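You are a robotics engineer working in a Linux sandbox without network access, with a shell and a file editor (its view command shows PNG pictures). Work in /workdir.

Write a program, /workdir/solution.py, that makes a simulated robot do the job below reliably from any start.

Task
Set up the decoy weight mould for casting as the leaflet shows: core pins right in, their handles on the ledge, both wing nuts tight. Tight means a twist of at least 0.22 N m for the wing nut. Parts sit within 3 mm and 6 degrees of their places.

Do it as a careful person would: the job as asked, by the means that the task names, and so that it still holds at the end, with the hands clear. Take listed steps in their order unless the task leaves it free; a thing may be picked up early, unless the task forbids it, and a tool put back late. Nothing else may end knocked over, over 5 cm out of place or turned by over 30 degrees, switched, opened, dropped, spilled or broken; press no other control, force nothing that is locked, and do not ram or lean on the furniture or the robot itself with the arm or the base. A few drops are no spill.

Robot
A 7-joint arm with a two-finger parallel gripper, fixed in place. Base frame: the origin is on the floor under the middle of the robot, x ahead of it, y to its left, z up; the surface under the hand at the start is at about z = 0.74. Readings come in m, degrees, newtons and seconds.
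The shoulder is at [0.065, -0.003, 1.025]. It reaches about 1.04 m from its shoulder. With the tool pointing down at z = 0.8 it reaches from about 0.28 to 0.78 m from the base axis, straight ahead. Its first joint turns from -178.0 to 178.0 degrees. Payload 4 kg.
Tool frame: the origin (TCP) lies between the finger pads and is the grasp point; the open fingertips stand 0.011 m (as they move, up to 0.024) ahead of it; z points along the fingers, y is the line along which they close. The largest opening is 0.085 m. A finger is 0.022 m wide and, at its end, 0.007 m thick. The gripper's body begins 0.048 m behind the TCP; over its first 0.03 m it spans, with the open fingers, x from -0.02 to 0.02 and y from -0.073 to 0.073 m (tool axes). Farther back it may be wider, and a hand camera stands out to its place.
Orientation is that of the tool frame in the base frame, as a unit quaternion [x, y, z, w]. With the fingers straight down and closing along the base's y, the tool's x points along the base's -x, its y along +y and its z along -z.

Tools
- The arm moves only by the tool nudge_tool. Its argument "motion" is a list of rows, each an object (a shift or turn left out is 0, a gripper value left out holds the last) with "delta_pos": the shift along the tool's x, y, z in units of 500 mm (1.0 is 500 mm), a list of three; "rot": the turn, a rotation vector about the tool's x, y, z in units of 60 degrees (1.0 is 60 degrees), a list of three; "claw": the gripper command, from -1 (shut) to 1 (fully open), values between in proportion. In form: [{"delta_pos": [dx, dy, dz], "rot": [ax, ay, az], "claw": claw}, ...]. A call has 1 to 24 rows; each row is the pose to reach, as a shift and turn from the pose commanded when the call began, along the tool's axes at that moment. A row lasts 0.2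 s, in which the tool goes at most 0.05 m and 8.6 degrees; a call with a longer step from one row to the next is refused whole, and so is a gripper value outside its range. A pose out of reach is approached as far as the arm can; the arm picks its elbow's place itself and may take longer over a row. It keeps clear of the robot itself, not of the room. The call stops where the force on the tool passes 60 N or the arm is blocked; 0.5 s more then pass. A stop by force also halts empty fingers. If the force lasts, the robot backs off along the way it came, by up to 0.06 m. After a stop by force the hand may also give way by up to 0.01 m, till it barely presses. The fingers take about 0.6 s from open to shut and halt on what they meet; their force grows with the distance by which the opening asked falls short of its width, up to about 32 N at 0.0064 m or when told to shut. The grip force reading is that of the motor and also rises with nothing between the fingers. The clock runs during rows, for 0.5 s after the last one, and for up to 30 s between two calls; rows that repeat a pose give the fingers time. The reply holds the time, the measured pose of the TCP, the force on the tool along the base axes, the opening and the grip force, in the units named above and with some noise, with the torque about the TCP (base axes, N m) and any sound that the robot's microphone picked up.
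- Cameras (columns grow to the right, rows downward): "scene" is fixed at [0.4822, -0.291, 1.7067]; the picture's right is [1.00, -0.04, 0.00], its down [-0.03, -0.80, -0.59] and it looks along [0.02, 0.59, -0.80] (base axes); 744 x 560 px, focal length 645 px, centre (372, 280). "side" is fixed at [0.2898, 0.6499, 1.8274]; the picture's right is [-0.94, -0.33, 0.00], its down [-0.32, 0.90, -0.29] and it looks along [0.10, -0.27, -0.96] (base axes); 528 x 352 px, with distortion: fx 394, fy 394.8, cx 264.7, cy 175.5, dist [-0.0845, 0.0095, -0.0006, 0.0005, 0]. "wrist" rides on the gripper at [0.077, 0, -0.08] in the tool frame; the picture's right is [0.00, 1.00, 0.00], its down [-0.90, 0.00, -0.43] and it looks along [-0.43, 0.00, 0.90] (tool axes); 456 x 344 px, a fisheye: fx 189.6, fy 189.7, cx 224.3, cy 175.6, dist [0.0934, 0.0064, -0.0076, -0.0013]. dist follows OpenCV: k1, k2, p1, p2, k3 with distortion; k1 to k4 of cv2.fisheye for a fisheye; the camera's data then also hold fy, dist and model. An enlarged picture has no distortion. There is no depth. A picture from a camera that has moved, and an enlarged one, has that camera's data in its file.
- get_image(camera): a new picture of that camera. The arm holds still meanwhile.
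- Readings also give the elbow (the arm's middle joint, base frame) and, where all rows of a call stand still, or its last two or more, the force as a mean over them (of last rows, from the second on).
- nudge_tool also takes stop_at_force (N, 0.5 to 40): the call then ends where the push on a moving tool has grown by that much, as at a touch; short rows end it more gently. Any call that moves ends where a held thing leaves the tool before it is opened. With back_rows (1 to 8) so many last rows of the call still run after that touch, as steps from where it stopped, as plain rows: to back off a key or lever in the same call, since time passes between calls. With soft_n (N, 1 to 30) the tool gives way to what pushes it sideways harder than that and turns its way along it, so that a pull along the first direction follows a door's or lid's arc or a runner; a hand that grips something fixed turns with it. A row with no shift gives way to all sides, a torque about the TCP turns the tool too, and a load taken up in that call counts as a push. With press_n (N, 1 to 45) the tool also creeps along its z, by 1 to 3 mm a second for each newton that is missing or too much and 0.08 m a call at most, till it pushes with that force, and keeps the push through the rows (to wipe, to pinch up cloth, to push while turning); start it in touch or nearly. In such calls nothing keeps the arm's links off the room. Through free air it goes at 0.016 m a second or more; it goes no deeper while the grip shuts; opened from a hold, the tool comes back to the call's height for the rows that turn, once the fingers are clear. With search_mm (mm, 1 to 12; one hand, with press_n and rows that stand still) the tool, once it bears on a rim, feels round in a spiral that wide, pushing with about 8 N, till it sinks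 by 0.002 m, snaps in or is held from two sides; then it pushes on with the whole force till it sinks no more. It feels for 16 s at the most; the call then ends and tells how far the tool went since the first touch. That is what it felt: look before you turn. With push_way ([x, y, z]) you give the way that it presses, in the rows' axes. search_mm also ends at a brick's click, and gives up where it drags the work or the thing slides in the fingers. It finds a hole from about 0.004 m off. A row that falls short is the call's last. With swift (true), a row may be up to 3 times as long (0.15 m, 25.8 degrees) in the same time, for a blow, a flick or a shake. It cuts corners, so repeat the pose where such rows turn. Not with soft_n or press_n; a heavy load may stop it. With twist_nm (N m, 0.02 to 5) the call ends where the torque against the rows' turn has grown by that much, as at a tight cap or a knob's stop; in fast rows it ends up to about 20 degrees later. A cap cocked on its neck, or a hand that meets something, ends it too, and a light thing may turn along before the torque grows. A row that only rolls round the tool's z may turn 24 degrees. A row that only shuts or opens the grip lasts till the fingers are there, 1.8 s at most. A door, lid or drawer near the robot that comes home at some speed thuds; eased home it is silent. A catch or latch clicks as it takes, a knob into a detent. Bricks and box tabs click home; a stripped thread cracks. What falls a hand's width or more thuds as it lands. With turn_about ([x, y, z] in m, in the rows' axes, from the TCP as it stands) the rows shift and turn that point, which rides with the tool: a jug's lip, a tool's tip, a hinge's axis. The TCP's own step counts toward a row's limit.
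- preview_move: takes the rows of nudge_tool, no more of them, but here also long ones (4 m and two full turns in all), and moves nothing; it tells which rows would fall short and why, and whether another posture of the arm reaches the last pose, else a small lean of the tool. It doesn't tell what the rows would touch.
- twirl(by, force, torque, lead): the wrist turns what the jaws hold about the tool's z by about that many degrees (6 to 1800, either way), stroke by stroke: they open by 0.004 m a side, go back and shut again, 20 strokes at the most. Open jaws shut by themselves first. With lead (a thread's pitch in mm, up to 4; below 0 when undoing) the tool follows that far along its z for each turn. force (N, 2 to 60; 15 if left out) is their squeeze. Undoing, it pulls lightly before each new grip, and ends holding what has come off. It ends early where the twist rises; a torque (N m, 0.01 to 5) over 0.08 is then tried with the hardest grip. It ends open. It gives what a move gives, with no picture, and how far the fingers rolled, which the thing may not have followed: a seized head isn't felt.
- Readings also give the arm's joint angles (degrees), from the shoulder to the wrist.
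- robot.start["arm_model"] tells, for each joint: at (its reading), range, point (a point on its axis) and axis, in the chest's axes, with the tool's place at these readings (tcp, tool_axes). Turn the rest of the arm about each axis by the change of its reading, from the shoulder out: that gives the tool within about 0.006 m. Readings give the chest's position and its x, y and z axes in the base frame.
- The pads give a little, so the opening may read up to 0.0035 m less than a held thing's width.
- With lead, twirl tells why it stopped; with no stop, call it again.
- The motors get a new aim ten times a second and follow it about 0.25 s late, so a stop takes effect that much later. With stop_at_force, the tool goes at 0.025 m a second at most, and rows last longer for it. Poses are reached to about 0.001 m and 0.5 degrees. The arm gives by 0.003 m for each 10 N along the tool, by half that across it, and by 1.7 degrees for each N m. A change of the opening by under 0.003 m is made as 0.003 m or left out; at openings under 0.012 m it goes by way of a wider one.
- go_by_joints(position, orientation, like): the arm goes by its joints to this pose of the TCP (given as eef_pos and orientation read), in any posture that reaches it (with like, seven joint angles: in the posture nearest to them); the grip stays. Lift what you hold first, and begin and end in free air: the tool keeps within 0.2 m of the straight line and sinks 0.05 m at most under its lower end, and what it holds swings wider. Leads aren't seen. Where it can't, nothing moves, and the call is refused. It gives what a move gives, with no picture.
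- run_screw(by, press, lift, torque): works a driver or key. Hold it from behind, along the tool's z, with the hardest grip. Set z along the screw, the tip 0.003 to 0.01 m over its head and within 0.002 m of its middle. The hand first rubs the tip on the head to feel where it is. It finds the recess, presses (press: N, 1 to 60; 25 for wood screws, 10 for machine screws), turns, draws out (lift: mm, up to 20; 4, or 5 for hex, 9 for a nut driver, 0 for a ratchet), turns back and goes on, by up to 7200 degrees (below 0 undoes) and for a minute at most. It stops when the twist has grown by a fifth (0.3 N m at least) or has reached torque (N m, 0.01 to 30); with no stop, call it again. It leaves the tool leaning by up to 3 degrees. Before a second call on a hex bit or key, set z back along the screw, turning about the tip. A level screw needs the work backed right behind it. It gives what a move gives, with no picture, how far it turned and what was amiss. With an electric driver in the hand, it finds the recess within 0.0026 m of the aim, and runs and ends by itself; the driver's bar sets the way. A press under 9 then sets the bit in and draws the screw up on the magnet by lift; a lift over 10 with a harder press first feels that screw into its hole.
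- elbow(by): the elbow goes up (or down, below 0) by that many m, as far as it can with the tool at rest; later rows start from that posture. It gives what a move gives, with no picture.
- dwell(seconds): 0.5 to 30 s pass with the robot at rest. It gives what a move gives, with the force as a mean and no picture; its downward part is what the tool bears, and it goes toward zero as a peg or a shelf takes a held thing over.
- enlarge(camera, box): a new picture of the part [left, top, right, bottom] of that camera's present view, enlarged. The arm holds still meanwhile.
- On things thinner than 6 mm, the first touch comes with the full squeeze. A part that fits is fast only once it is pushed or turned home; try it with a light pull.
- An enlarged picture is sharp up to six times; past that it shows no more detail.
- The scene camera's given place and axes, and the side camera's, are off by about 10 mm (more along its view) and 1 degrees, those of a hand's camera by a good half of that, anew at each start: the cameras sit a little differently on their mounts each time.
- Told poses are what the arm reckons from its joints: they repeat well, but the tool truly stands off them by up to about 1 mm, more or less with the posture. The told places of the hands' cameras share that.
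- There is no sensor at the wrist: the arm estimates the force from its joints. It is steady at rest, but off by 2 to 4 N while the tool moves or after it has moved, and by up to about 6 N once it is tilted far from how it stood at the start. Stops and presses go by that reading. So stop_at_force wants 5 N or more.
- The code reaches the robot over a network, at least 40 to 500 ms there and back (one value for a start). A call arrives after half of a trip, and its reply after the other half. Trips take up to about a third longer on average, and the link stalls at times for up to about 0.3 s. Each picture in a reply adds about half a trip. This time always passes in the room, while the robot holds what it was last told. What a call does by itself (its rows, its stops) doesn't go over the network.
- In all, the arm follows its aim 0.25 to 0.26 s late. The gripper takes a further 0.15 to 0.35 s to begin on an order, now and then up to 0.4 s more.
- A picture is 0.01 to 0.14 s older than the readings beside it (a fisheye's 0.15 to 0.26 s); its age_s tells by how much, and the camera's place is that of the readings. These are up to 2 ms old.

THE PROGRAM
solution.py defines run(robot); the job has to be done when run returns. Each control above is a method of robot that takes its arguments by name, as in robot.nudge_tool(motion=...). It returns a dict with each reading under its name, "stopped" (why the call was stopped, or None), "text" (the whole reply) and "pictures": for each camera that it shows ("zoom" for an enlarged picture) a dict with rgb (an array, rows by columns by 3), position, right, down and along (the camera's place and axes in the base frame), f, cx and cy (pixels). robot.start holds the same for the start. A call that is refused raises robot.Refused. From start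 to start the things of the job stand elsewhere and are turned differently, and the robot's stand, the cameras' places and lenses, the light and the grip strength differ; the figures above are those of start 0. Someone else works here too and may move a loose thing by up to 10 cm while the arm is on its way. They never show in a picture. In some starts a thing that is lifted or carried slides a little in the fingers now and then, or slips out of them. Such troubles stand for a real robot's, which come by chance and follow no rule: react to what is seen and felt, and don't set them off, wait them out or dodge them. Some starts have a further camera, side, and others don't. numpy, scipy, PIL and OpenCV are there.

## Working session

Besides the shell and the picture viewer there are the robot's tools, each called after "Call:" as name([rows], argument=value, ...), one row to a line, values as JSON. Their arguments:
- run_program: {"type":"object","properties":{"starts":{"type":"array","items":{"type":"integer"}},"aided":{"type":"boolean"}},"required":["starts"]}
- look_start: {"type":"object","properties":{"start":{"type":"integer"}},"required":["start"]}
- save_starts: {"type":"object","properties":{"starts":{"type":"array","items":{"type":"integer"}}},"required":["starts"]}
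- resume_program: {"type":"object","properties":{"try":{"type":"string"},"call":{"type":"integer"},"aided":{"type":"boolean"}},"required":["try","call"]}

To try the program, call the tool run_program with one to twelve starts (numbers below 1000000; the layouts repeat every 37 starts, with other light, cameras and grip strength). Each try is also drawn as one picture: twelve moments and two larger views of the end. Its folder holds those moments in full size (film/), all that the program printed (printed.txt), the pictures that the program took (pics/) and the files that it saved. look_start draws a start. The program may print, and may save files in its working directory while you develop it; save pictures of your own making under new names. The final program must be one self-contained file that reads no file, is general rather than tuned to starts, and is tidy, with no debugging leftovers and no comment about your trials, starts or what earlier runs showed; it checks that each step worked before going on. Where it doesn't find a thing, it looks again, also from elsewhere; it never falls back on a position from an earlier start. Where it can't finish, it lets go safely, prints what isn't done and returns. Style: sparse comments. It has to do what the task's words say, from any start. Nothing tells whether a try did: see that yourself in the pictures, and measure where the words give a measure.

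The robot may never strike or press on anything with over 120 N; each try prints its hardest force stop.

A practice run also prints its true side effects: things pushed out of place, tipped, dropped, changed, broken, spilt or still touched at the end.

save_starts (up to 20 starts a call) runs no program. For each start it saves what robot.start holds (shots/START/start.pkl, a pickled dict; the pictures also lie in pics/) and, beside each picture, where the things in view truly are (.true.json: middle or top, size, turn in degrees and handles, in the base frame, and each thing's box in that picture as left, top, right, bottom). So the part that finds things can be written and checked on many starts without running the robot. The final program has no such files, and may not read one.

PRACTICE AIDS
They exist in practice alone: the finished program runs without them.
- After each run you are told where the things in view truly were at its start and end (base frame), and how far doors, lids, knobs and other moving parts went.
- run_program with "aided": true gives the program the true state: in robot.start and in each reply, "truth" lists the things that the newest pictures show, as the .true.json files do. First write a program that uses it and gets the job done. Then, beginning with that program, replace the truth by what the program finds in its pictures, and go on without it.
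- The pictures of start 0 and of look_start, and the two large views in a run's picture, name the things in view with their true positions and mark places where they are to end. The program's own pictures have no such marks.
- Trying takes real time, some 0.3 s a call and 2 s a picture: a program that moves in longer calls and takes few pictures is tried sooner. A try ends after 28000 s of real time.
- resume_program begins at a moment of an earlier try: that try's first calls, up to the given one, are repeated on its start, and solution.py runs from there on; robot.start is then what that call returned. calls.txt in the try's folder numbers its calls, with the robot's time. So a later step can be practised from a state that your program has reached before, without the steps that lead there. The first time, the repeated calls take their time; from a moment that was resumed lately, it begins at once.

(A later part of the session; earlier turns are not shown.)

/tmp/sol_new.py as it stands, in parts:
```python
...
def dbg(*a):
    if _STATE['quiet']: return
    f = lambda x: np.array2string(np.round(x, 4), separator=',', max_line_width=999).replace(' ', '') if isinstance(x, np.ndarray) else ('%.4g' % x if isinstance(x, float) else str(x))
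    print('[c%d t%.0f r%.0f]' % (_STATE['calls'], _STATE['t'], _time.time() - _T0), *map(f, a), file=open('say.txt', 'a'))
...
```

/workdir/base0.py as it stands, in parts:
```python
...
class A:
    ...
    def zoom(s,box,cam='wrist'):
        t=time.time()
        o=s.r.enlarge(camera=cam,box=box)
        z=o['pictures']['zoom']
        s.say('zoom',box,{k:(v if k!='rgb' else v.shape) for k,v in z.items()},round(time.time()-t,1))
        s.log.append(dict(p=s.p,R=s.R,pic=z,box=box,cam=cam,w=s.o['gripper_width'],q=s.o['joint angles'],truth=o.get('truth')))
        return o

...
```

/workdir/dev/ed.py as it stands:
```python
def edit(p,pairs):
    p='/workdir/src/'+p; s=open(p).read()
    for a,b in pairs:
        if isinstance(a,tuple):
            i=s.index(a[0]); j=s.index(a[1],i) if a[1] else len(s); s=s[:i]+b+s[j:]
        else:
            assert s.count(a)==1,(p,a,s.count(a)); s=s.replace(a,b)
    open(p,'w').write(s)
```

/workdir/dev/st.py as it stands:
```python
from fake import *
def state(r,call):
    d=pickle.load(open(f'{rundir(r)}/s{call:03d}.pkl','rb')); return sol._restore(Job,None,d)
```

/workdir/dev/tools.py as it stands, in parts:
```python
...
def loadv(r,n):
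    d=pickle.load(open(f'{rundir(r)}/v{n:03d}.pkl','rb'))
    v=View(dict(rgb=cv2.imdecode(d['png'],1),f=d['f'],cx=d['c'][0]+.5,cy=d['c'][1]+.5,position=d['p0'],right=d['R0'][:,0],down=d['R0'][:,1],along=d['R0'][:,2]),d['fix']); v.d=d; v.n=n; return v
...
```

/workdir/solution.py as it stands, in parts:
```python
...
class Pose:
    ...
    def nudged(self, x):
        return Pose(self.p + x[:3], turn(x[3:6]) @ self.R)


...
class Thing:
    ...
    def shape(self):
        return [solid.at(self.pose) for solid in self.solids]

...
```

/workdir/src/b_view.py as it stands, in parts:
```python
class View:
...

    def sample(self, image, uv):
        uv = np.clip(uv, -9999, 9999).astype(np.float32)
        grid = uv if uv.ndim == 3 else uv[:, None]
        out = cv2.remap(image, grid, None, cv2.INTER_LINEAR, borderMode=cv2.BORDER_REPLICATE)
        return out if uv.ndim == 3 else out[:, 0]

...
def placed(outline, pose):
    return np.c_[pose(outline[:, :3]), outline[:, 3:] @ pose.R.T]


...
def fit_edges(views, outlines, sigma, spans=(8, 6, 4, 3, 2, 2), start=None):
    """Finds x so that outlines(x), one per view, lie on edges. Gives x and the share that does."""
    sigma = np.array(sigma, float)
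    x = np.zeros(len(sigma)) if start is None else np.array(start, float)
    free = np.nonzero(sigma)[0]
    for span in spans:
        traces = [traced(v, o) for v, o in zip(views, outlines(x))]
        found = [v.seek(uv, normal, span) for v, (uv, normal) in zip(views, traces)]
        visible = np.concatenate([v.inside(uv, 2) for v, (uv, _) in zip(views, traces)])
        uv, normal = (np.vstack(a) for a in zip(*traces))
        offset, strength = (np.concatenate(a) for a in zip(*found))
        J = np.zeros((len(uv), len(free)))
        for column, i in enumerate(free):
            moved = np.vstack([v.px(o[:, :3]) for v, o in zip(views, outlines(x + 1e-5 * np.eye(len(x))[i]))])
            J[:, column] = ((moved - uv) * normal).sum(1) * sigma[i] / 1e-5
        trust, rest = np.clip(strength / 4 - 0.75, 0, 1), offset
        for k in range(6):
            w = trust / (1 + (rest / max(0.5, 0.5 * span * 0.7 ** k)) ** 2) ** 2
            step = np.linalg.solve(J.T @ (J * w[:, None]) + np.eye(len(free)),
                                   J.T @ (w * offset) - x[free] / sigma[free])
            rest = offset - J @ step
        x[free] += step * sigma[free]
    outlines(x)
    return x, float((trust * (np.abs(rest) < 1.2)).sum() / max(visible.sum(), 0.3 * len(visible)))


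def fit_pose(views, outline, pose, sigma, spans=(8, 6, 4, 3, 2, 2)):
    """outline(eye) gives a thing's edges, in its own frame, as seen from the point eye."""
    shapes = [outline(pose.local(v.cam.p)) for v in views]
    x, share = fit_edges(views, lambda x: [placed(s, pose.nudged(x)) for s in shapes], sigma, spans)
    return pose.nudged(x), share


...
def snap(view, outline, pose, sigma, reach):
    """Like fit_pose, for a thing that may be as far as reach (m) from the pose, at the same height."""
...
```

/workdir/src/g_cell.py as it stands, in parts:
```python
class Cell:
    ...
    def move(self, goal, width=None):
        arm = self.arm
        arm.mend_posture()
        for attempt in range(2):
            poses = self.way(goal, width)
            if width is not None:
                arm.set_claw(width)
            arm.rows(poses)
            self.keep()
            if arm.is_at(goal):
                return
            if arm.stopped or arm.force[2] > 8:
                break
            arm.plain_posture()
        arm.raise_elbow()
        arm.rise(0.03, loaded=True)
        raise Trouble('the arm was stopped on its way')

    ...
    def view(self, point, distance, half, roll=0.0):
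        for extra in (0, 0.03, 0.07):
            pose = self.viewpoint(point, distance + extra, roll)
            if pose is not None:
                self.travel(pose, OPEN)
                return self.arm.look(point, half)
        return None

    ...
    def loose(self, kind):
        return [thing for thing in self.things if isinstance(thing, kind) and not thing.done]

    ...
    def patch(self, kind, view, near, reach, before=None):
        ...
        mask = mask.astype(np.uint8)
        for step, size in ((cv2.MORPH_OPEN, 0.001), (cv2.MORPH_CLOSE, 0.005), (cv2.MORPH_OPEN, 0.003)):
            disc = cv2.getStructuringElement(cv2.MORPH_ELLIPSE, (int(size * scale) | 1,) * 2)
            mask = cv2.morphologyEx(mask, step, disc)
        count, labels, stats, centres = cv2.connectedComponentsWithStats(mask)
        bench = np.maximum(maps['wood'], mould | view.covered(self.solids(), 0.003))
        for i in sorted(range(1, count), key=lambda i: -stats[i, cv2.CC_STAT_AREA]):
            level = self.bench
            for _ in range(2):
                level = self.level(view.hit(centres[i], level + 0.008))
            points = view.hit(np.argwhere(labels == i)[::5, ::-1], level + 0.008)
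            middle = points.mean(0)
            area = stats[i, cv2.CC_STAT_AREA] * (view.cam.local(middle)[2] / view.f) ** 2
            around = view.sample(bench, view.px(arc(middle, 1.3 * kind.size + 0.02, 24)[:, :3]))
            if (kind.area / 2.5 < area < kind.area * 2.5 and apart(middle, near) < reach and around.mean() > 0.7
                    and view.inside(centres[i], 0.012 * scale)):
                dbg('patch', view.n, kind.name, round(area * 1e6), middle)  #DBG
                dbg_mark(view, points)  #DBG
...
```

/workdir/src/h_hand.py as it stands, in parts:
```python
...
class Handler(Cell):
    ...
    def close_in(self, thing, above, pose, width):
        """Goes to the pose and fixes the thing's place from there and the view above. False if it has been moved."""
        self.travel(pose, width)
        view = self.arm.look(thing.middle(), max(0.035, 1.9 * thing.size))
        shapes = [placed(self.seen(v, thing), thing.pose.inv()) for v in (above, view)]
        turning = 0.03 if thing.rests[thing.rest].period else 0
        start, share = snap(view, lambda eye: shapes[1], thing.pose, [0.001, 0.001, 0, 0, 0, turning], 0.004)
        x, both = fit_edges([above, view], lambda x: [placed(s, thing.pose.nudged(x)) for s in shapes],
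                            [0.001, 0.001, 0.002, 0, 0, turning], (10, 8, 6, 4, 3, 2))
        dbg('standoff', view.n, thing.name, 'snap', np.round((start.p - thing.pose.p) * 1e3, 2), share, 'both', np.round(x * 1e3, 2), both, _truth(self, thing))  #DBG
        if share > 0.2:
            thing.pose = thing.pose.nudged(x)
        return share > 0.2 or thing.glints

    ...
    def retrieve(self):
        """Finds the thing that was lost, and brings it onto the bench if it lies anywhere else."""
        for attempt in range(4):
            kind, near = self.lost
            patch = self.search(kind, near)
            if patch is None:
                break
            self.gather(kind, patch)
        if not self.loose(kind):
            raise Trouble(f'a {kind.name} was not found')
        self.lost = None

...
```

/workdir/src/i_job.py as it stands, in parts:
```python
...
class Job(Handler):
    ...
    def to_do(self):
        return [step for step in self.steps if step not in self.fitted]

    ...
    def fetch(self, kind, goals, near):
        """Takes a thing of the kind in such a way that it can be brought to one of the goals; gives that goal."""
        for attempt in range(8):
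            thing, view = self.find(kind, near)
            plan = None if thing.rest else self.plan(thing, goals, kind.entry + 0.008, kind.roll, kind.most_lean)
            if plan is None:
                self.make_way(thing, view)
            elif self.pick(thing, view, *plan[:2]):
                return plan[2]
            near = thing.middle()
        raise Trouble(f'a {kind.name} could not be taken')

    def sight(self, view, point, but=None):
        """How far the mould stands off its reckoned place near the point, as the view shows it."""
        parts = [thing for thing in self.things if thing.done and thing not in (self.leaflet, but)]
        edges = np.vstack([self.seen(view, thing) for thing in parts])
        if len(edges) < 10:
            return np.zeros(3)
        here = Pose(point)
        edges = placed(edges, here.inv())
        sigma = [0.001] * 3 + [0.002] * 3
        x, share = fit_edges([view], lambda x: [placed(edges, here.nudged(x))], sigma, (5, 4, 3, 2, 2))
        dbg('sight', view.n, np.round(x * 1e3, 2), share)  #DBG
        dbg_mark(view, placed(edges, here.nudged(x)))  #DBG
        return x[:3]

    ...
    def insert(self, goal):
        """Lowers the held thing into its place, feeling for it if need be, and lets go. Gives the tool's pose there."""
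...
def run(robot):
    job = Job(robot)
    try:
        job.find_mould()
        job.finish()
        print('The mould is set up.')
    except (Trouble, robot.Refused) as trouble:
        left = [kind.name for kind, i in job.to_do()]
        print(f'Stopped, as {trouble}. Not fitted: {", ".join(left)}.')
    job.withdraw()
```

```bash
cd /workdir && python3 - <<'EOF'
import sys; sys.path.insert(0,'dev')
from ed import edit
edit('b_view.py',[("""    def sample(self, image, uv):
""","""    def sample(self, image, uv):
        if not uv.size:
            return np.zeros(uv.shape[:-1] + image.shape[2:])
"""),("max(visible.sum(), 0.3 * len(visible)))","max(visible.sum(), 0.3 * len(visible), 1))")])
edit('g_cell.py',[("        for attempt in range(2):\n            poses = self.way","        for _ in range(2):\n            poses = self.way")])
edit('h_hand.py',[("        start, share = snap(view, lambda eye: shapes[1]","        _, share = snap(view, lambda eye: shapes[1]"),
("""        x, both = fit_edges([above, view], lambda x: [placed(s, thing.pose.nudged(x)) for s in shapes],
                            [0.001""","""        x, _ = fit_edges([above, view], lambda x: [placed(s, thing.pose.nudged(x)) for s in shapes],
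                         [0.001"""),
("'snap', np.round((start.p - thing.pose.p) * 1e3, 2), share, 'both', np.round(x * 1e3, 2), both,","'snap', share, 'both', np.round(x * 1e3, 2), _,"),
("        for attempt in range(4):\n            kind, near = self.lost","        for _ in range(4):\n            kind, near = self.lost")])
edit('i_job.py',[("        for attempt in range(8):\n","        for _ in range(8):\n"),
("        x, share = fit_edges([view], lambda x: [placed(edges, here.nudged(x))]","        x, _ = fit_edges([view], lambda x: [placed(edges, here.nudged(x))]"),
("dbg('sight', view.n, np.round(x * 1e3, 2), share)","dbg('sight', view.n, np.round(x * 1e3, 2), _)"),
("""        left = [kind.name for kind, i in job.to_do()]
        print(f'Stopped, as {trouble}. Not fitted: {", ".join(left)}.')
""","""        left = ', '.join(kind.name for kind, _ in job.to_do())
        print(f'Stopped, as {trouble}.' + (f' Not fitted: {left}.' if left else ''))
""")])
EOF
python3 build.py && cd dev && python3 - <<'EOF'
from st import *
r='49:383'; job=state(r,185); v=loadv(r,57); top=job.loose(Top)[0]
print(fit_pose([v], lambda eye: np.zeros((0,6)), top.pose, [0.001,0.001,0.0005,0,0,0.05])[1])
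print(fit_edges([loadv(r,56),v], lambda x:[placed(top.rims, top.pose.nudged(x)), np.zeros((0,6))], [0.001,0.001,0.0005,0,0,0.05])[1])
EOF
cd .. && python3 build.py final && grep -cE "dbg|_STATE|_tick|truth|open\(|pickle|DBG" solution.py; awk 'length>120{print FILENAME": "FNR}' solution.py; cp solution.py /tmp/final_v2.py; cp -r src /tmp/src_bak11
```

```text
0.0
0.6854838709677419
0
```

Call:
run_program(starts=[20,21,22,23,24,25,26,27,28,29])

```text
start 20: the program ran to its end; ended at 957 s after 497 calls; force stops 0; side effects: none; picture: runs/051_start20/film.png
truly, at the start (base frame, m): guide pin middle [0.384, 0.545, 0.76], turned -62.0 degrees; guide pin middle [0.427, 0.402, 0.756], turned 170.0 degrees; core pin middle [0.202, 0.443, 0.748], turned -8.0 degrees; pouring cup middle [0.312, 0.371, 0.755], turned 59.0 degrees; core pin middle [0.236, 0.333, 0.748], turned 136.0 degrees; pouring cup middle [0.379, 0.39, 0.755], turned 145.0 degrees; core pin middle [0.282, 0.261, 0.748], turned 89.0 degrees; pouring cup middle [0.291, 0.419, 0.755], turned 47.0 degrees; core pin middle [0.385, 0.197, 0.748], turned -45.0 degrees; pouring cup middle [0.354, 0.342, 0.755], turned -98.0 degrees; mould top middle [0.809, 0.064, 0.751], turned 103.0 degrees; brass collar middle [0.64, 0.0, 0.744], turned 42.0 degrees; brass collar middle [0.714, -0.078, 0.744], turned 68.0 degrees; wing nut middle [0.513, 0.076, 0.75], turned 26.0 degrees; wing nut middle [0.572, -0.023, 0.75], turned 0.0 degrees; pin block middle [0.427, 0.511, 0.746], turned -62.0 degrees
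truly, at the end (base frame, m): guide pin middle [0.613, 0.188, 0.766], turned -105.0 degrees; guide pin middle [0.533, 0.307, 0.766], turned 155.0 degrees; core pin middle [0.595, 0.202, 0.766], turned -45.0 degrees; pouring cup middle [0.583, 0.237, 0.794], turned -51.0 degrees; core pin middle [0.572, 0.225, 0.766], turned -45.0 degrees; pouring cup middle [0.538, 0.282, 0.794], turned 116.0 degrees; core pin middle [0.549, 0.247, 0.766], turned -45.0 degrees; pouring cup middle [0.607, 0.214, 0.794], turned -43.0 degrees; core pin middle [0.526, 0.27, 0.766], turned -45.0 degrees; pouring cup middle [0.561, 0.26, 0.794], turned -142.0 degrees; mould top middle [0.572, 0.249, 0.777], turned 135.0 degrees; brass collar middle [0.508, 0.314, 0.792], turned 74.0 degrees; brass collar middle [0.639, 0.183, 0.792], turned 86.0 degrees; wing nut middle [0.508, 0.313, 0.806], turned 117.0 degrees; wing nut middle [0.638, 0.183, 0.806], turned 83.0 degrees; decoy weight mould leaflet middle [0.826, 0.371, 0.873], turned -50.0 degrees
The mould is set up.

start 21: the program ran to its end; ended at 1073 s after 380 calls; force stops 0; side effects: none; picture: runs/051_start21/film.png
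truly, at the start (base frame, m): guide pin middle [0.374, 0.58, 0.76], turned -50.0 degrees; guide pin middle [0.411, 0.34, 0.753], turned 41.0 degrees; core pin middle [0.189, 0.534, 0.748], turned 39.0 degrees; pouring cup middle [0.272, 0.678, 0.755], turned 125.0 degrees; core pin middle [0.349, 0.452, 0.748], turned 175.0 degrees; pouring cup middle [0.471, 0.449, 0.755], turned -27.0 degrees; core pin middle [0.237, 0.363, 0.748], turned 85.0 degrees; pouring cup middle [0.282, 0.515, 0.755], turned 150.0 degrees; core pin middle [0.36, 0.234, 0.748], turned -66.0 degrees; pouring cup middle [0.442, 0.181, 0.755], turned 67.0 degrees; mould top middle [0.852, 0.054, 0.751], turned -36.0 degrees; brass collar middle [0.733, 0.226, 0.744], turned -145.0 degrees; brass collar middle [0.58, 0.047, 0.744], turned 126.0 degrees; wing nut middle [0.69, 0.147, 0.75], turned -88.0 degrees; wing nut middle [0.589, -0.031, 0.75], turned -8.0 degrees
truly, at the end (base frame, m): guide pin middle [0.497, 0.342, 0.766], turned -80.0 degrees; guide pin middle [0.411, 0.34, 0.753], turned 41.0 degrees; core pin middle [0.189, 0.534, 0.748], turned 39.0 degrees; pouring cup middle [0.272, 0.678, 0.755], turned 125.0 degrees; core pin middle [0.349, 0.452, 0.748], turned 175.0 degrees; pouring cup middle [0.471, 0.449, 0.755], turned -27.0 degrees; core pin middle [0.237, 0.363, 0.748], turned 85.0 degrees; pouring cup middle [0.282, 0.515, 0.755], turned 150.0 degrees; core pin middle [0.36, 0.234, 0.748], turned -66.0 degrees; pouring cup middle [0.442, 0.181, 0.755], turned 67.0 degrees; mould top middle [0.852, 0.054, 0.751], turned -36.0 degrees; brass collar middle [0.733, 0.226, 0.744], turned -145.0 degrees; brass collar middle [0.58, 0.047, 0.744], turned 126.0 degrees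; wing nut middle [0.69, 0.147, 0.75], turned -88.0 degrees; wing nut middle [0.589, -0.031, 0.75], turned -8.0 degrees
Stopped, as a guide pin was not found. Not fitted: guide pin, core pin, core pin, core pin, core pin, mould top, brass collar, brass collar, wing nut, wing nut, pouring cup, pouring cup, pouring cup, pouring cup.

start 22: the program ran to its end; ended at 1183 s after 547 calls; force stops 0; side effects: none; picture: runs/051_start22/film.png
truly, at the start (base frame, m): guide pin middle [0.47, 0.487, 0.76], turned -48.0 degrees; guide pin middle [0.537, 0.412, 0.76], turned -48.0 degrees; core pin middle [0.241, 0.573, 0.748], turned 9.0 degrees; pouring cup middle [0.135, 0.451, 0.755], turned 65.0 degrees; core pin middle [0.277, 0.445, 0.748], turned -9.0 degrees; pouring cup middle [0.653, 0.331, 0.755], turned 7.0 degrees; core pin middle [0.357, 0.404, 0.748], turned -30.0 degrees; pouring cup middle [0.415, 0.227, 0.755], turned -109.0 degrees; core pin middle [0.315, 0.259, 0.748], turned -78.0 degrees; pouring cup middle [0.392, 0.173, 0.755], turned 84.0 degrees; mould top middle [0.872, -0.019, 0.751], turned 117.0 degrees; brass collar middle [0.772, -0.123, 0.744], turned 167.0 degrees; brass collar middle [0.73, -0.076, 0.744], turned 60.0 degrees; wing nut middle [0.707, 0.037, 0.75], turned -3.0 degrees; wing nut middle [0.661, -0.003, 0.75], turned 119.0 degrees
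truly, at the end (base frame, m): guide pin middle [0.612, 0.188, 0.766], turned -78.0 degrees; core pin middle [0.594, 0.201, 0.766], turned -45.0 degrees; pouring cup middle [0.584, 0.237, 0.794], turned -41.0 degrees; core pin middle [0.572, 0.224, 0.766], turned -46.0 degrees; pouring cup middle [0.538, 0.282, 0.794], turned 7.0 degrees; core pin middle [0.526, 0.27, 0.766], turned -46.0 degrees; pouring cup middle [0.607, 0.214, 0.794], turned -98.0 degrees; core pin middle [0.549, 0.247, 0.766], turned -46.0 degrees; pouring cup middle [0.562, 0.259, 0.794], turned 25.0 degrees; mould top middle [0.573, 0.248, 0.777], turned 135.0 degrees; brass collar middle [0.638, 0.183, 0.792], turned -162.0 degrees; brass collar middle [0.508, 0.314, 0.792], turned 90.0 degrees; wing nut middle [0.508, 0.313, 0.806], turned 103.0 degrees; wing nut middle [0.638, 0.183, 0.806], turned -80.0 degrees; pin block middle [0.52, 0.464, 0.746], turned -48.0 degrees; decoy weight mould leaflet middle [0.743, 0.476, 0.873], turned -44.0 degrees
The mould is set up.

start 23: the program ran to its end; ended at 924 s after 469 calls; force stops 0; side effects: none; picture: runs/051_start23/film.png
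truly, at the start (base frame, m): guide pin middle [0.338, 0.621, 0.76], turned -45.0 degrees; guide pin middle [0.446, 0.311, 0.756], turned -86.0 degrees; core pin middle [0.222, 0.626, 0.748], turned -41.0 degrees; pouring cup middle [0.552, 0.535, 0.755], turned -18.0 degrees; core pin middle [0.272, 0.523, 0.748], turned -9.0 degrees; pouring cup middle [0.339, 0.325, 0.755], turned -17.0 degrees; core pin middle [0.315, 0.463, 0.748], turned -45.0 degrees; pouring cup middle [0.341, 0.431, 0.755], turned -36.0 degrees; core pin middle [0.42, 0.279, 0.748], turned -134.0 degrees; pouring cup middle [0.53, 0.681, 0.755], turned 46.0 degrees; mould top middle [0.78, 0.232, 0.751], turned -104.0 degrees; brass collar middle [0.505, 0.302, 0.744], turned 37.0 degrees; brass collar middle [0.653, 0.028, 0.744], turned -163.0 degrees; wing nut middle [0.625, 0.155, 0.75], turned 94.0 degrees; wing nut middle [0.809, 0.009, 0.75], turned -3.0 degrees
truly, at the end (base frame, m): guide pin middle [0.612, 0.33, 0.766], turned -75.0 degrees; guide pin middle [0.533, 0.449, 0.766], turned -101.0 degrees; core pin middle [0.594, 0.343, 0.766], turned -44.0 degrees; pouring cup middle [0.538, 0.423, 0.794], turned -52.0 degrees; core pin middle [0.571, 0.366, 0.766], turned -46.0 degrees; pouring cup middle [0.583, 0.378, 0.794], turned -98.0 degrees; core pin middle [0.549, 0.388, 0.766], turned -46.0 degrees; pouring cup middle [0.561, 0.401, 0.794], turned -126.0 degrees; core pin middle [0.526, 0.411, 0.766], turned -46.0 degrees; pouring cup middle [0.606, 0.356, 0.794], turned -29.0 degrees; mould top middle [0.572, 0.389, 0.777], turned 135.0 degrees; brass collar middle [0.507, 0.455, 0.792], turned 53.0 degrees; brass collar middle [0.638, 0.324, 0.792], turned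 -134.0 degrees; wing nut middle [0.508, 0.454, 0.806], turned 128.0 degrees; wing nut middle [0.638, 0.324, 0.806], turned 110.0 degrees; decoy weight mould leaflet middle [0.798, 0.578, 0.873], turned -36.0 degrees
The mould is set up.

start 24: the program ran to its end; ended at 1000 s after 555 calls; force stops 0; side effects: none; picture: runs/051_start24/film.png
truly, at the start (base frame, m): guide pin middle [0.414, 0.558, 0.76], turned -38.0 degrees; guide pin middle [0.484, 0.377, 0.756], turned 68.0 degrees; core pin middle [0.19, 0.487, 0.748], turned 3.0 degrees; pouring cup middle [0.469, 0.216, 0.755], turned -59.0 degrees; core pin middle [0.318, 0.451, 0.748], turned -40.0 degrees; pouring cup middle [0.597, 0.462, 0.755], turned -129.0 degrees; core pin middle [0.378, 0.441, 0.748], turned -56.0 degrees; pouring cup middle [0.553, 0.572, 0.751], turned -34.0 degrees; core pin middle [0.451, 0.283, 0.748], turned 124.0 degrees; pouring cup middle [0.347, 0.301, 0.755], turned -37.0 degrees; mould top middle [0.837, 0.006, 0.751], turned 1.0 degrees; brass collar middle [0.53, 0.229, 0.744], turned -149.0 degrees; brass collar middle [0.697, 0.036, 0.744], turned 57.0 degrees; wing nut middle [0.608, 0.069, 0.75], turned -61.0 degrees; wing nut middle [0.719, -0.078, 0.75], turned 62.0 degrees; pin block middle [0.467, 0.544, 0.746], turned -38.0 degrees
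truly, at the end (base frame, m): guide pin middle [0.683, 0.259, 0.766], turned -76.0 degrees; core pin middle [0.666, 0.272, 0.766], turned -45.0 degrees; pouring cup middle [0.633, 0.33, 0.794], turned -119.0 degrees; core pin middle [0.643, 0.295, 0.766], turned -45.0 degrees; pouring cup middle [0.61, 0.352, 0.794], turned -144.0 degrees; core pin middle [0.597, 0.34, 0.766], turned -45.0 degrees; pouring cup middle [0.679, 0.284, 0.794], turned -98.0 degrees; core pin middle [0.621, 0.318, 0.766], turned -45.0 degrees; pouring cup middle [0.656, 0.308, 0.794], turned -112.0 degrees; mould top middle [0.645, 0.318, 0.777], turned -45.0 degrees; brass collar middle [0.579, 0.383, 0.792], turned -149.0 degrees; brass collar middle [0.709, 0.254, 0.792], turned 71.0 degrees; wing nut middle [0.578, 0.383, 0.806], turned 109.0 degrees; wing nut middle [0.708, 0.253, 0.806], turned 120.0 degrees; decoy weight mould leaflet middle [0.825, 0.492, 0.873], turned -37.0 degrees; pin block middle [0.467, 0.544, 0.746], turned -38.0 degrees
The mould is set up.

start 25: the program ran to its end; ended at 1041 s after 513 calls; force stops 0; side effects: none; picture: runs/051_start25/film.png
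truly, at the start (base frame, m): guide pin middle [0.39, 0.283, 0.756], turned -1.0 degrees; guide pin middle [0.51, 0.169, 0.76], turned -122.0 degrees; core pin middle [0.316, 0.334, 0.748], turned -163.0 degrees; pouring cup middle [0.303, 0.097, 0.755], turned 142.0 degrees; core pin middle [0.354, 0.229, 0.748], turned -121.0 degrees; pouring cup middle [0.43, -0.112, 0.755], turned -175.0 degrees; core pin middle [0.374, 0.173, 0.748], turned -89.0 degrees; pouring cup middle [0.664, 0.348, 0.755], turned 155.0 degrees; core pin middle [0.399, 0.101, 0.748], turned -14.0 degrees; pouring cup middle [0.39, -0.014, 0.755], turned -107.0 degrees; mould top middle [0.549, -0.357, 0.751], turned -109.0 degrees; brass collar middle [0.366, -0.155, 0.744], turned -158.0 degrees; brass collar middle [0.373, -0.312, 0.744], turned 67.0 degrees; wing nut middle [0.427, -0.265, 0.75], turned -123.0 degrees; wing nut middle [0.393, -0.371, 0.75], turned 106.0 degrees; decoy weight mould leaflet middle [0.759, -0.147, 0.873], turned -97.0 degrees
truly, at the end (base frame, m): guide pin middle [0.516, -0.15, 0.766], turned -61.0 degrees; core pin middle [0.512, -0.128, 0.766], turned -90.0 degrees; pouring cup middle [0.53, -0.128, 0.794], turned 52.0 degrees; core pin middle [0.512, -0.096, 0.766], turned -91.0 degrees; pouring cup middle [0.531, -0.096, 0.794], turned 97.0 degrees; core pin middle [0.512, -0.064, 0.766], turned -90.0 degrees; pouring cup middle [0.531, -0.065, 0.794], turned 49.0 degrees; core pin middle [0.512, -0.032, 0.766], turned -91.0 degrees; pouring cup middle [0.53, -0.032, 0.794], turned -114.0 degrees; mould top middle [0.531, -0.08, 0.777], turned -90.0 degrees; brass collar middle [0.531, 0.012, 0.792], turned -136.0 degrees; brass collar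 middle [0.53, -0.172, 0.792], turned 96.0 degrees; wing nut middle [0.53, 0.012, 0.806], turned 55.0 degrees; wing nut middle [0.53, -0.172, 0.806], turned -119.0 degrees; decoy weight mould leaflet middle [0.759, -0.147, 0.873], turned -97.0 degrees; pin block middle [0.555, 0.2, 0.746], turned -122.0 degrees
The mould is set up.

start 26: the program ran to its end; ended at 1057 s after 524 calls; force stops 0; side effects: none; picture: runs/051_start26/film.png
truly, at the start (base frame, m): guide pin middle [0.393, 0.599, 0.76], turned -43.0 degrees; guide pin middle [0.578, 0.488, 0.756], turned 22.0 degrees; core pin middle [0.206, 0.494, 0.748], turned -179.0 degrees; pouring cup middle [0.274, 0.435, 0.755], turned -88.0 degrees; core pin middle [0.349, 0.512, 0.748], turned 33.0 degrees; pouring cup middle [0.462, 0.231, 0.755], turned -111.0 degrees; core pin middle [0.391, 0.436, 0.748], turned -48.0 degrees; pouring cup middle [0.652, 0.422, 0.755], turned -41.0 degrees; core pin middle [0.387, 0.318, 0.748], turned 96.0 degrees; pouring cup middle [0.732, 0.365, 0.755], turned -60.0 degrees; mould top middle [0.864, 0.141, 0.751], turned 118.0 degrees; brass collar middle [0.488, 0.286, 0.744], turned -30.0 degrees; brass collar middle [0.674, 0.143, 0.744], turned 39.0 degrees; wing nut middle [0.678, -0.021, 0.75], turned 137.0 degrees; wing nut middle [0.766, 0.095, 0.75], turned 31.0 degrees
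truly, at the end (base frame, m): guide pin middle [0.683, 0.259, 0.766], turned -86.0 degrees; core pin middle [0.642, 0.294, 0.766], turned -45.0 degrees; pouring cup middle [0.678, 0.284, 0.794], turned -178.0 degrees; core pin middle [0.665, 0.272, 0.766], turned -45.0 degrees; pouring cup middle [0.655, 0.307, 0.794], turned -171.0 degrees; core pin middle [0.62, 0.317, 0.766], turned -45.0 degrees; pouring cup middle [0.609, 0.352, 0.794], turned -53.0 degrees; core pin middle [0.597, 0.34, 0.766], turned -45.0 degrees; pouring cup middle [0.632, 0.329, 0.794], turned -119.0 degrees; mould top middle [0.644, 0.318, 0.777], turned 135.0 degrees; brass collar middle [0.579, 0.383, 0.792], turned -30.0 degrees; brass collar middle [0.709, 0.253, 0.792], turned 39.0 degrees; wing nut middle [0.708, 0.253, 0.806], turned -66.0 degrees; wing nut middle [0.578, 0.383, 0.806], turned 120.0 degrees; decoy weight mould leaflet middle [0.767, 0.576, 0.873], turned -33.0 degrees; pin block middle [0.444, 0.581, 0.746], turned -43.0 degrees
The mould is set up.

start 27: the program ran to its end; ended at 1018 s after 531 calls; force stops 0; side effects: none; picture: runs/051_start27/film.png
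truly, at the start (base frame, m): guide pin middle [0.398, 0.608, 0.76], turned -45.0 degrees; guide pin middle [0.392, 0.436, 0.756], turned 97.0 degrees; core pin middle [0.261, 0.642, 0.748], turned 146.0 degrees; pouring cup middle [0.524, 0.464, 0.755], turned -167.0 degrees; core pin middle [0.268, 0.414, 0.748], turned -44.0 degrees; pouring cup middle [0.479, 0.714, 0.755], turned 98.0 degrees; core pin middle [0.367, 0.505, 0.748], turned -71.0 degrees; pouring cup middle [0.465, 0.385, 0.755], turned 97.0 degrees; core pin middle [0.374, 0.37, 0.748], turned -110.0 degrees; pouring cup middle [0.421, 0.262, 0.755], turned 84.0 degrees; mould top middle [0.932, 0.198, 0.751], turned -161.0 degrees; brass collar middle [0.473, 0.366, 0.744], turned 94.0 degrees; brass collar middle [0.731, 0.157, 0.744], turned -137.0 degrees; wing nut middle [0.609, 0.07, 0.75], turned -20.0 degrees; wing nut middle [0.697, -0.044, 0.75], turned 88.0 degrees; pin block middle [0.449, 0.588, 0.746], turned -45.0 degrees
truly, at the end (base frame, m): guide pin middle [0.648, 0.295, 0.766], turned -75.0 degrees; guide pin middle [0.568, 0.413, 0.766], turned 68.0 degrees; core pin middle [0.63, 0.308, 0.766], turned -45.0 degrees; pouring cup middle [0.574, 0.388, 0.794], turned 102.0 degrees; core pin middle [0.607, 0.33, 0.766], turned -45.0 degrees; pouring cup middle [0.642, 0.321, 0.794], turned 7.0 degrees; core pin middle [0.584, 0.354, 0.766], turned -45.0 degrees; pouring cup middle [0.596, 0.365, 0.794], turned 17.0 degrees; core pin middle [0.562, 0.376, 0.766], turned -45.0 degrees; pouring cup middle [0.619, 0.343, 0.794], turned 25.0 degrees; mould top middle [0.608, 0.354, 0.777], turned 135.0 degrees; brass collar middle [0.543, 0.419, 0.792], turned 93.0 degrees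; brass collar middle [0.674, 0.289, 0.792], turned -126.0 degrees; wing nut middle [0.543, 0.419, 0.806], turned 123.0 degrees; wing nut middle [0.673, 0.289, 0.806], turned -92.0 degrees; decoy weight mould leaflet middle [0.764, 0.548, 0.873], turned -55.0 degrees
The mould is set up.

start 28: the program ran to its end; ended at 974 s after 511 calls; force stops 0; side effects: none; picture: runs/051_start28/film.png
truly, at the start (base frame, m): guide pin middle [0.209, 0.524, 0.756], turned -64.0 degrees; guide pin middle [0.414, 0.489, 0.76], turned -50.0 degrees; core pin middle [0.179, 0.498, 0.748], turned -134.0 degrees; pouring cup middle [0.445, 0.19, 0.755], turned 163.0 degrees; core pin middle [0.318, 0.461, 0.748], turned -16.0 degrees; pouring cup middle [0.182, 0.434, 0.755], turned -20.0 degrees; core pin middle [0.243, 0.382, 0.748], turned 138.0 degrees; pouring cup middle [0.411, 0.274, 0.755], turned -154.0 degrees; core pin middle [0.321, 0.331, 0.748], turned -36.0 degrees; pouring cup middle [0.363, 0.202, 0.755], turned -60.0 degrees; mould top middle [0.74, 0.153, 0.751], turned 91.0 degrees; brass collar middle [0.576, 0.018, 0.744], turned 90.0 degrees; brass collar middle [0.694, 0.328, 0.744], turned -108.0 degrees; wing nut middle [0.491, 0.151, 0.75], turned -18.0 degrees; wing nut middle [0.557, 0.112, 0.75], turned -13.0 degrees
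truly, at the end (base frame, m): guide pin middle [0.612, 0.259, 0.766], turned -99.0 degrees; core pin middle [0.594, 0.273, 0.766], turned -45.0 degrees; pouring cup middle [0.561, 0.33, 0.794], turned 104.0 degrees; core pin middle [0.549, 0.318, 0.766], turned -45.0 degrees; pouring cup middle [0.607, 0.285, 0.794], turned -125.0 degrees; core pin middle [0.572, 0.295, 0.766], turned -44.0 degrees; pouring cup middle [0.538, 0.352, 0.794], turned 174.0 degrees; core pin middle [0.527, 0.341, 0.766], turned -46.0 degrees; pouring cup middle [0.584, 0.307, 0.794], turned -120.0 degrees; mould top middle [0.573, 0.319, 0.777], turned -45.0 degrees; brass collar middle [0.638, 0.253, 0.792], turned 120.0 degrees; brass collar middle [0.508, 0.383, 0.792], turned -93.0 degrees; wing nut middle [0.508, 0.383, 0.806], turned 123.0 degrees; wing nut middle [0.638, 0.253, 0.806], turned 113.0 degrees; decoy weight mould leaflet middle [0.701, 0.531, 0.873], turned -41.0 degrees; pin block middle [0.398, 0.541, 0.746], turned -50.0 degrees
The mould is set up.

start 29: the program ran to its end; ended at 893 s after 485 calls; force stops 0; side effects: none; picture: runs/051_start29/film.png
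truly, at the start (base frame, m): guide pin middle [0.419, 0.622, 0.76], turned -56.0 degrees; guide pin middle [0.476, 0.539, 0.76], turned -56.0 degrees; core pin middle [0.213, 0.6, 0.748], turned -132.0 degrees; pouring cup middle [0.374, 0.56, 0.755], turned -124.0 degrees; core pin middle [0.297, 0.458, 0.748], turned -47.0 degrees; pouring cup middle [0.24, 0.508, 0.755], turned -109.0 degrees; core pin middle [0.414, 0.37, 0.748], turned -34.0 degrees; pouring cup middle [0.165, 0.512, 0.755], turned -108.0 degrees; core pin middle [0.344, 0.442, 0.748], turned -54.0 degrees; pouring cup middle [0.704, 0.405, 0.755], turned -4.0 degrees; mould top middle [0.957, 0.138, 0.751], turned 167.0 degrees; brass collar middle [0.549, 0.195, 0.744], turned -37.0 degrees; brass collar middle [0.749, 0.254, 0.744], turned 108.0 degrees; wing nut middle [0.521, 0.145, 0.75], turned -8.0 degrees; wing nut middle [0.767, 0.069, 0.75], turned -5.0 degrees
truly, at the end (base frame, m): guide pin middle [0.648, 0.294, 0.766], turned -86.0 degrees; core pin middle [0.63, 0.307, 0.766], turned -45.0 degrees; pouring cup middle [0.597, 0.364, 0.794], turned 146.0 degrees; core pin middle [0.607, 0.33, 0.766], turned -46.0 degrees; pouring cup middle [0.62, 0.342, 0.794], turned 145.0 degrees; core pin middle [0.561, 0.375, 0.766], turned -45.0 degrees; pouring cup middle [0.641, 0.32, 0.794], turned 146.0 degrees; core pin middle [0.584, 0.353, 0.766], turned -46.0 degrees; pouring cup middle [0.574, 0.388, 0.794], turned -18.0 degrees; mould top middle [0.608, 0.353, 0.777], turned 135.0 degrees; brass collar middle [0.544, 0.419, 0.792], turned -7.0 degrees; brass collar middle [0.673, 0.288, 0.792], turned 122.0 degrees; wing nut middle [0.543, 0.419, 0.806], turned 125.0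 degrees; wing nut middle [0.673, 0.288, 0.806], turned 107.0 degrees; decoy weight mould leaflet middle [0.806, 0.557, 0.873], turned -57.0 degrees; pin block middle [0.466, 0.593, 0.746], turned -56.0 degrees
The mould is set up.
```

```bash
cd /workdir; ls runs/051_start21 runs/051_start21/film; ls runs/051_start21/pics | grep png | wc -l; cmp solution.py /tmp/final_v2.py && echo same
```

```text
runs/051_start21:
calls.txt
film
film.png
pics
printed.txt
solution.py

runs/051_start21/film:
00_0s.png
01_35s.png
02_74s.png
03_117s.png
04_169s.png
05_247s.png
06_312s.png
07_449s.png
08_625s.png
09_779s.png
10_917s.png
11_1073s.png
179
same
```

View /workdir/runs/051_start21/film.png

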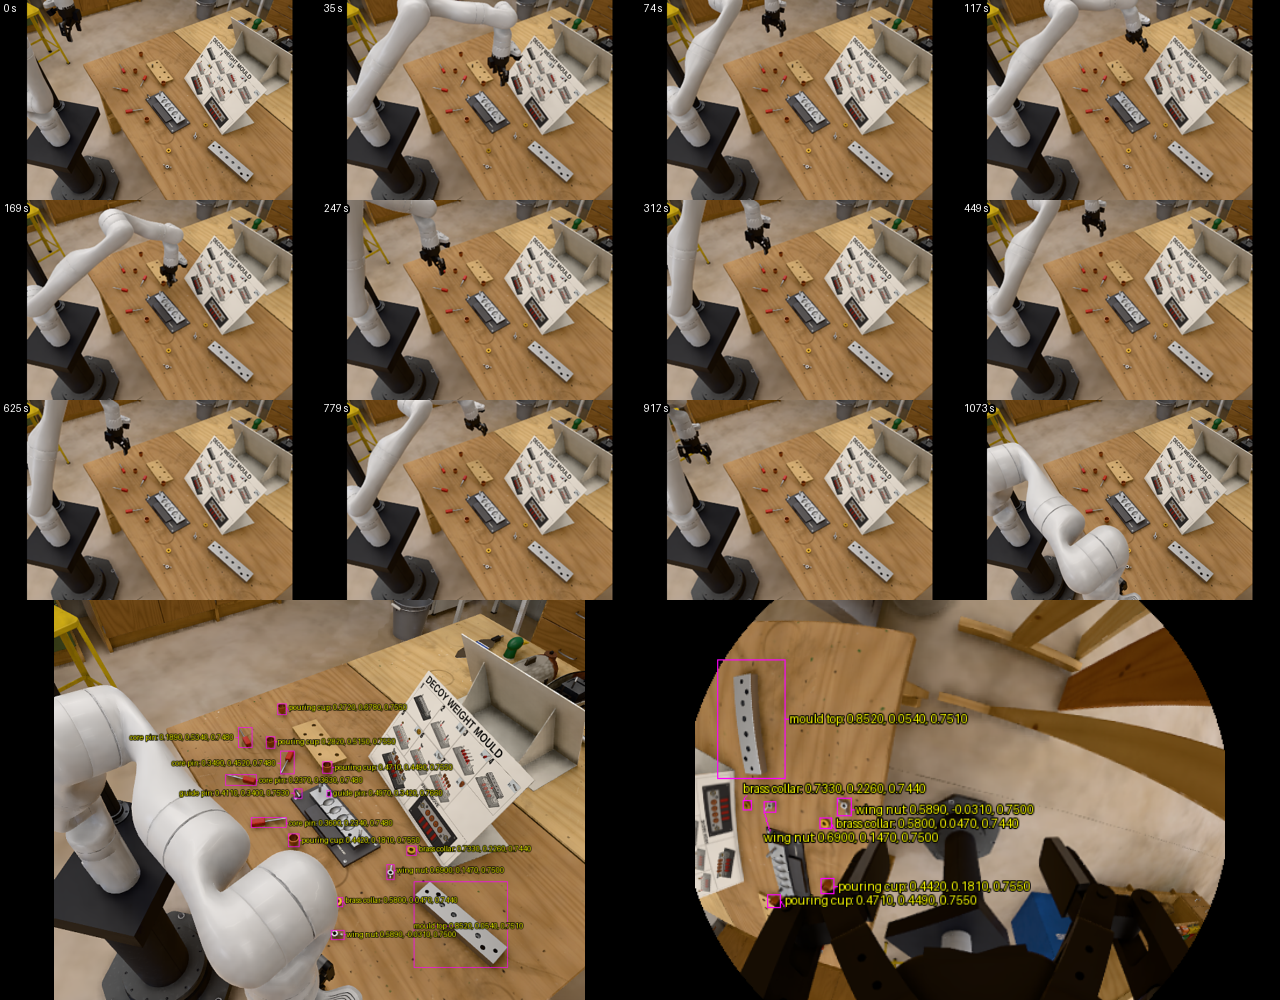

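```bash
cd /workdir && ls runs/051_start21/pics | grep png | head -40 | tr '\n' ' '; python3 - <<'EOF'
import glob,cv2,numpy as np
fs=sorted(glob.glob('/workdir/runs/051_start21/pics/*zoom.png'))[:6]
ims=[cv2.resize(cv2.imread(f),(466,466)) for f in fs]
cv2.imwrite('/workdir/m1.png',np.vstack([np.hstack(ims[:3]),np.hstack(ims[3:6])]))
EOF
```

```text
000_scene.png 000_side.png 000_wrist.png 003_zoom.png 006_zoom.png 008_zoom.png 013_zoom.png 015_zoom.png 019_zoom.png 021_zoom.png 024_zoom.png 027_zoom.png 030_zoom.png 033_zoom.png 036_zoom.png 039_zoom.png 042_zoom.png 045_zoom.png 049_zoom.png 052_zoom.png 055_zoom.png 058_zoom.png 062_zoom.png 064_zoom.png 068_zoom.png 073_zoom.png 076_zoom.png 078_zoom.png 080_zoom.png 089_zoom.png 090_zoom.png 096_zoom.png 098_zoom.png 099_zoom.png 101_zoom.png 104_zoom.png 106_zoom.png 108_zoom.png 111_zoom.png 113_zoom.png 
```

View /workdir/m1.png

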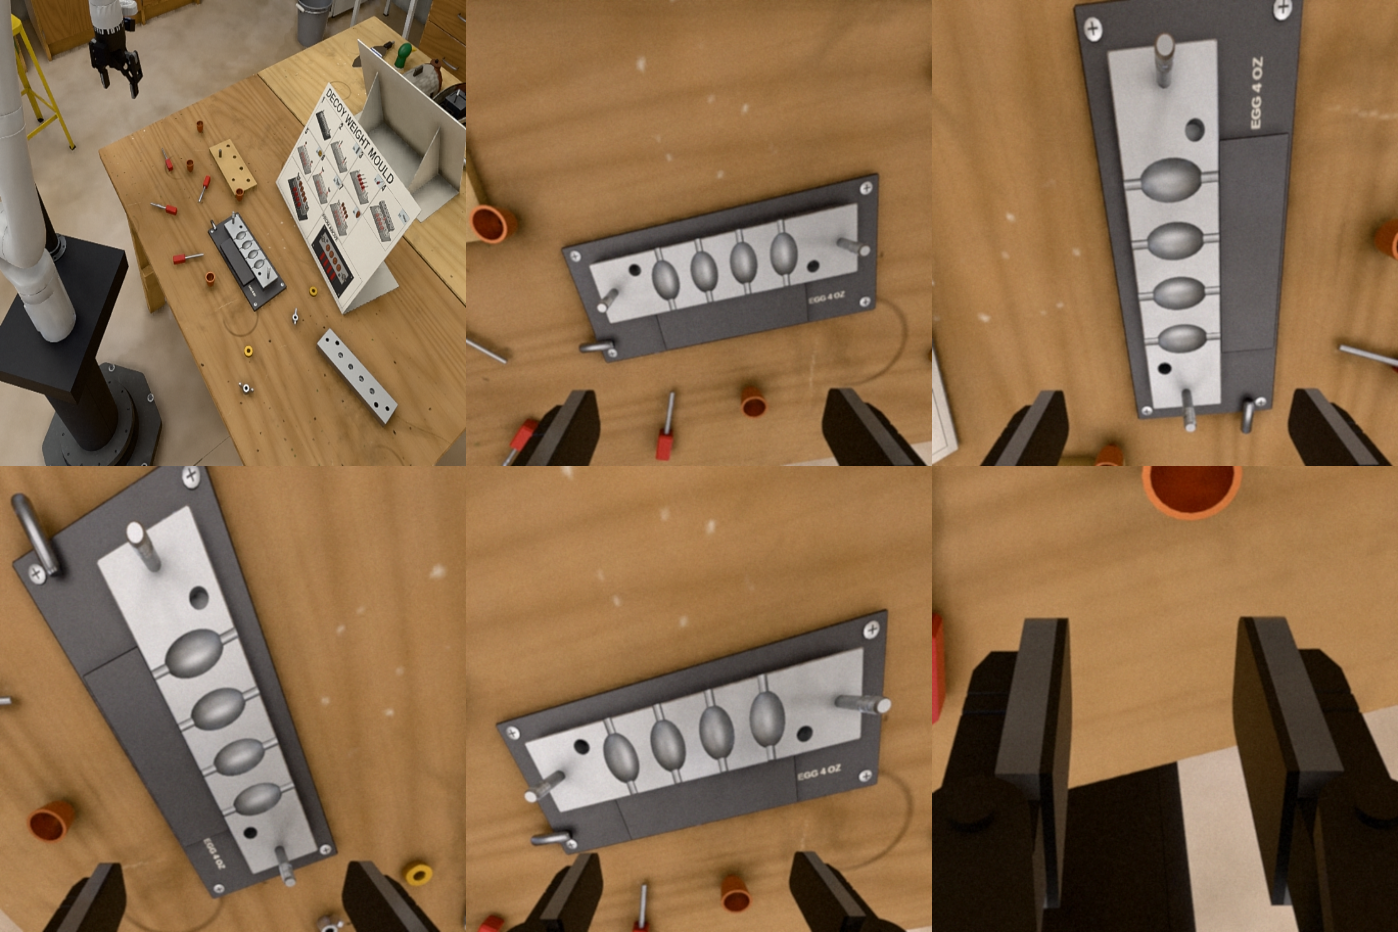

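Call:
save_starts(starts=[58,95,132,169,206,243])

```text
shots/58: start.pkl, pics/000_scene.true.json, pics/000_wrist.true.json, pics/000_side.true.json
shots/95: start.pkl, pics/000_scene.true.json, pics/000_wrist.true.json, pics/000_side.true.json
shots/132: start.pkl, pics/000_scene.true.json, pics/000_wrist.true.json, pics/000_side.true.json
shots/169: start.pkl, pics/000_scene.true.json, pics/000_wrist.true.json, pics/000_side.true.json
shots/206: start.pkl, pics/000_scene.true.json, pics/000_wrist.true.json, pics/000_side.true.json
shots/243: start.pkl, pics/000_scene.true.json, pics/000_wrist.true.json, pics/000_side.true.json
```

```bash
cd /workdir && python3 - <<'EOF'
import json,glob
for s in (58,95,132,169,206,243):
    seen=set()
    for f in glob.glob(f'shots/{s}/pics/*.true.json'):
        d=json.load(open(f)); d=d if isinstance(d,list) else d.get('things',d)
        for u in d:
            if 'guide' in u['name']: seen.add((tuple(round(x,3) for x in u['centre']),round(u['yaw'])))
    print(s,sorted(seen))
# any thing not resting at its usual height, over all saved starts
import collections
odd=collections.defaultdict(set); lay=collections.Counter()
usual={'guide pin':(.756,.76),'core pin':(.748,),'pouring cup':(.755,),'brass collar':(.744,),'wing nut':(.75,),'mould top':(.751,)}
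for d in glob.glob('shots/*'):
    s=int(d.split('/')[-1]); lay[s%37]+=1
    for f in glob.glob(d+'/pics/*.true.json'):
        t=json.load(open(f)); t=t if isinstance(t,list) else t.get('things',t)
        for u in t:
            if u['name'] in usual and min(abs(u['centre'][2]-z) for z in usual[u['name']])>.0012: odd[s%37].add((s,u['name'],tuple(round(x,3) for x in u['centre'])))
print(sorted(lay.items()))
for k in sorted(odd): print(k,sorted(odd[k])[:5])
EOF
```

```text
58 [((0.374, 0.58, 0.76), -50), ((0.411, 0.34, 0.753), 41)]
95 [((0.374, 0.58, 0.76), -50), ((0.411, 0.34, 0.753), 41)]
132 [((0.374, 0.58, 0.76), -50), ((0.411, 0.34, 0.753), 41)]
169 [((0.374, 0.58, 0.76), -50), ((0.411, 0.34, 0.753), 41)]
206 [((0.374, 0.58, 0.76), -50), ((0.411, 0.34, 0.753), 41)]
243 [((0.374, 0.58, 0.76), -50), ((0.411, 0.339, 0.753), 41)]
[(0, 3), (1, 3), (2, 3), (3, 3), (4, 3), (5, 3), (6, 3), (7, 3), (8, 3), (9, 3), (10, 3), (11, 3), (12, 3), (13, 3), (14, 3), (15, 3), (16, 3), (17, 3), (18, 3), (19, 3), (21, 6)]
8 [(8, 'pouring cup', (0.511, 0.437, 0.751)), (304, 'pouring cup', (0.511, 0.437, 0.751)), (341, 'pouring cup', (0.511, 0.437, 0.751))]
21 [(58, 'guide pin', (0.411, 0.34, 0.753)), (95, 'guide pin', (0.411, 0.34, 0.753)), (132, 'guide pin', (0.411, 0.34, 0.753)), (169, 'guide pin', (0.411, 0.34, 0.753)), (206, 'guide pin', (0.411, 0.34, 0.753))]
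```

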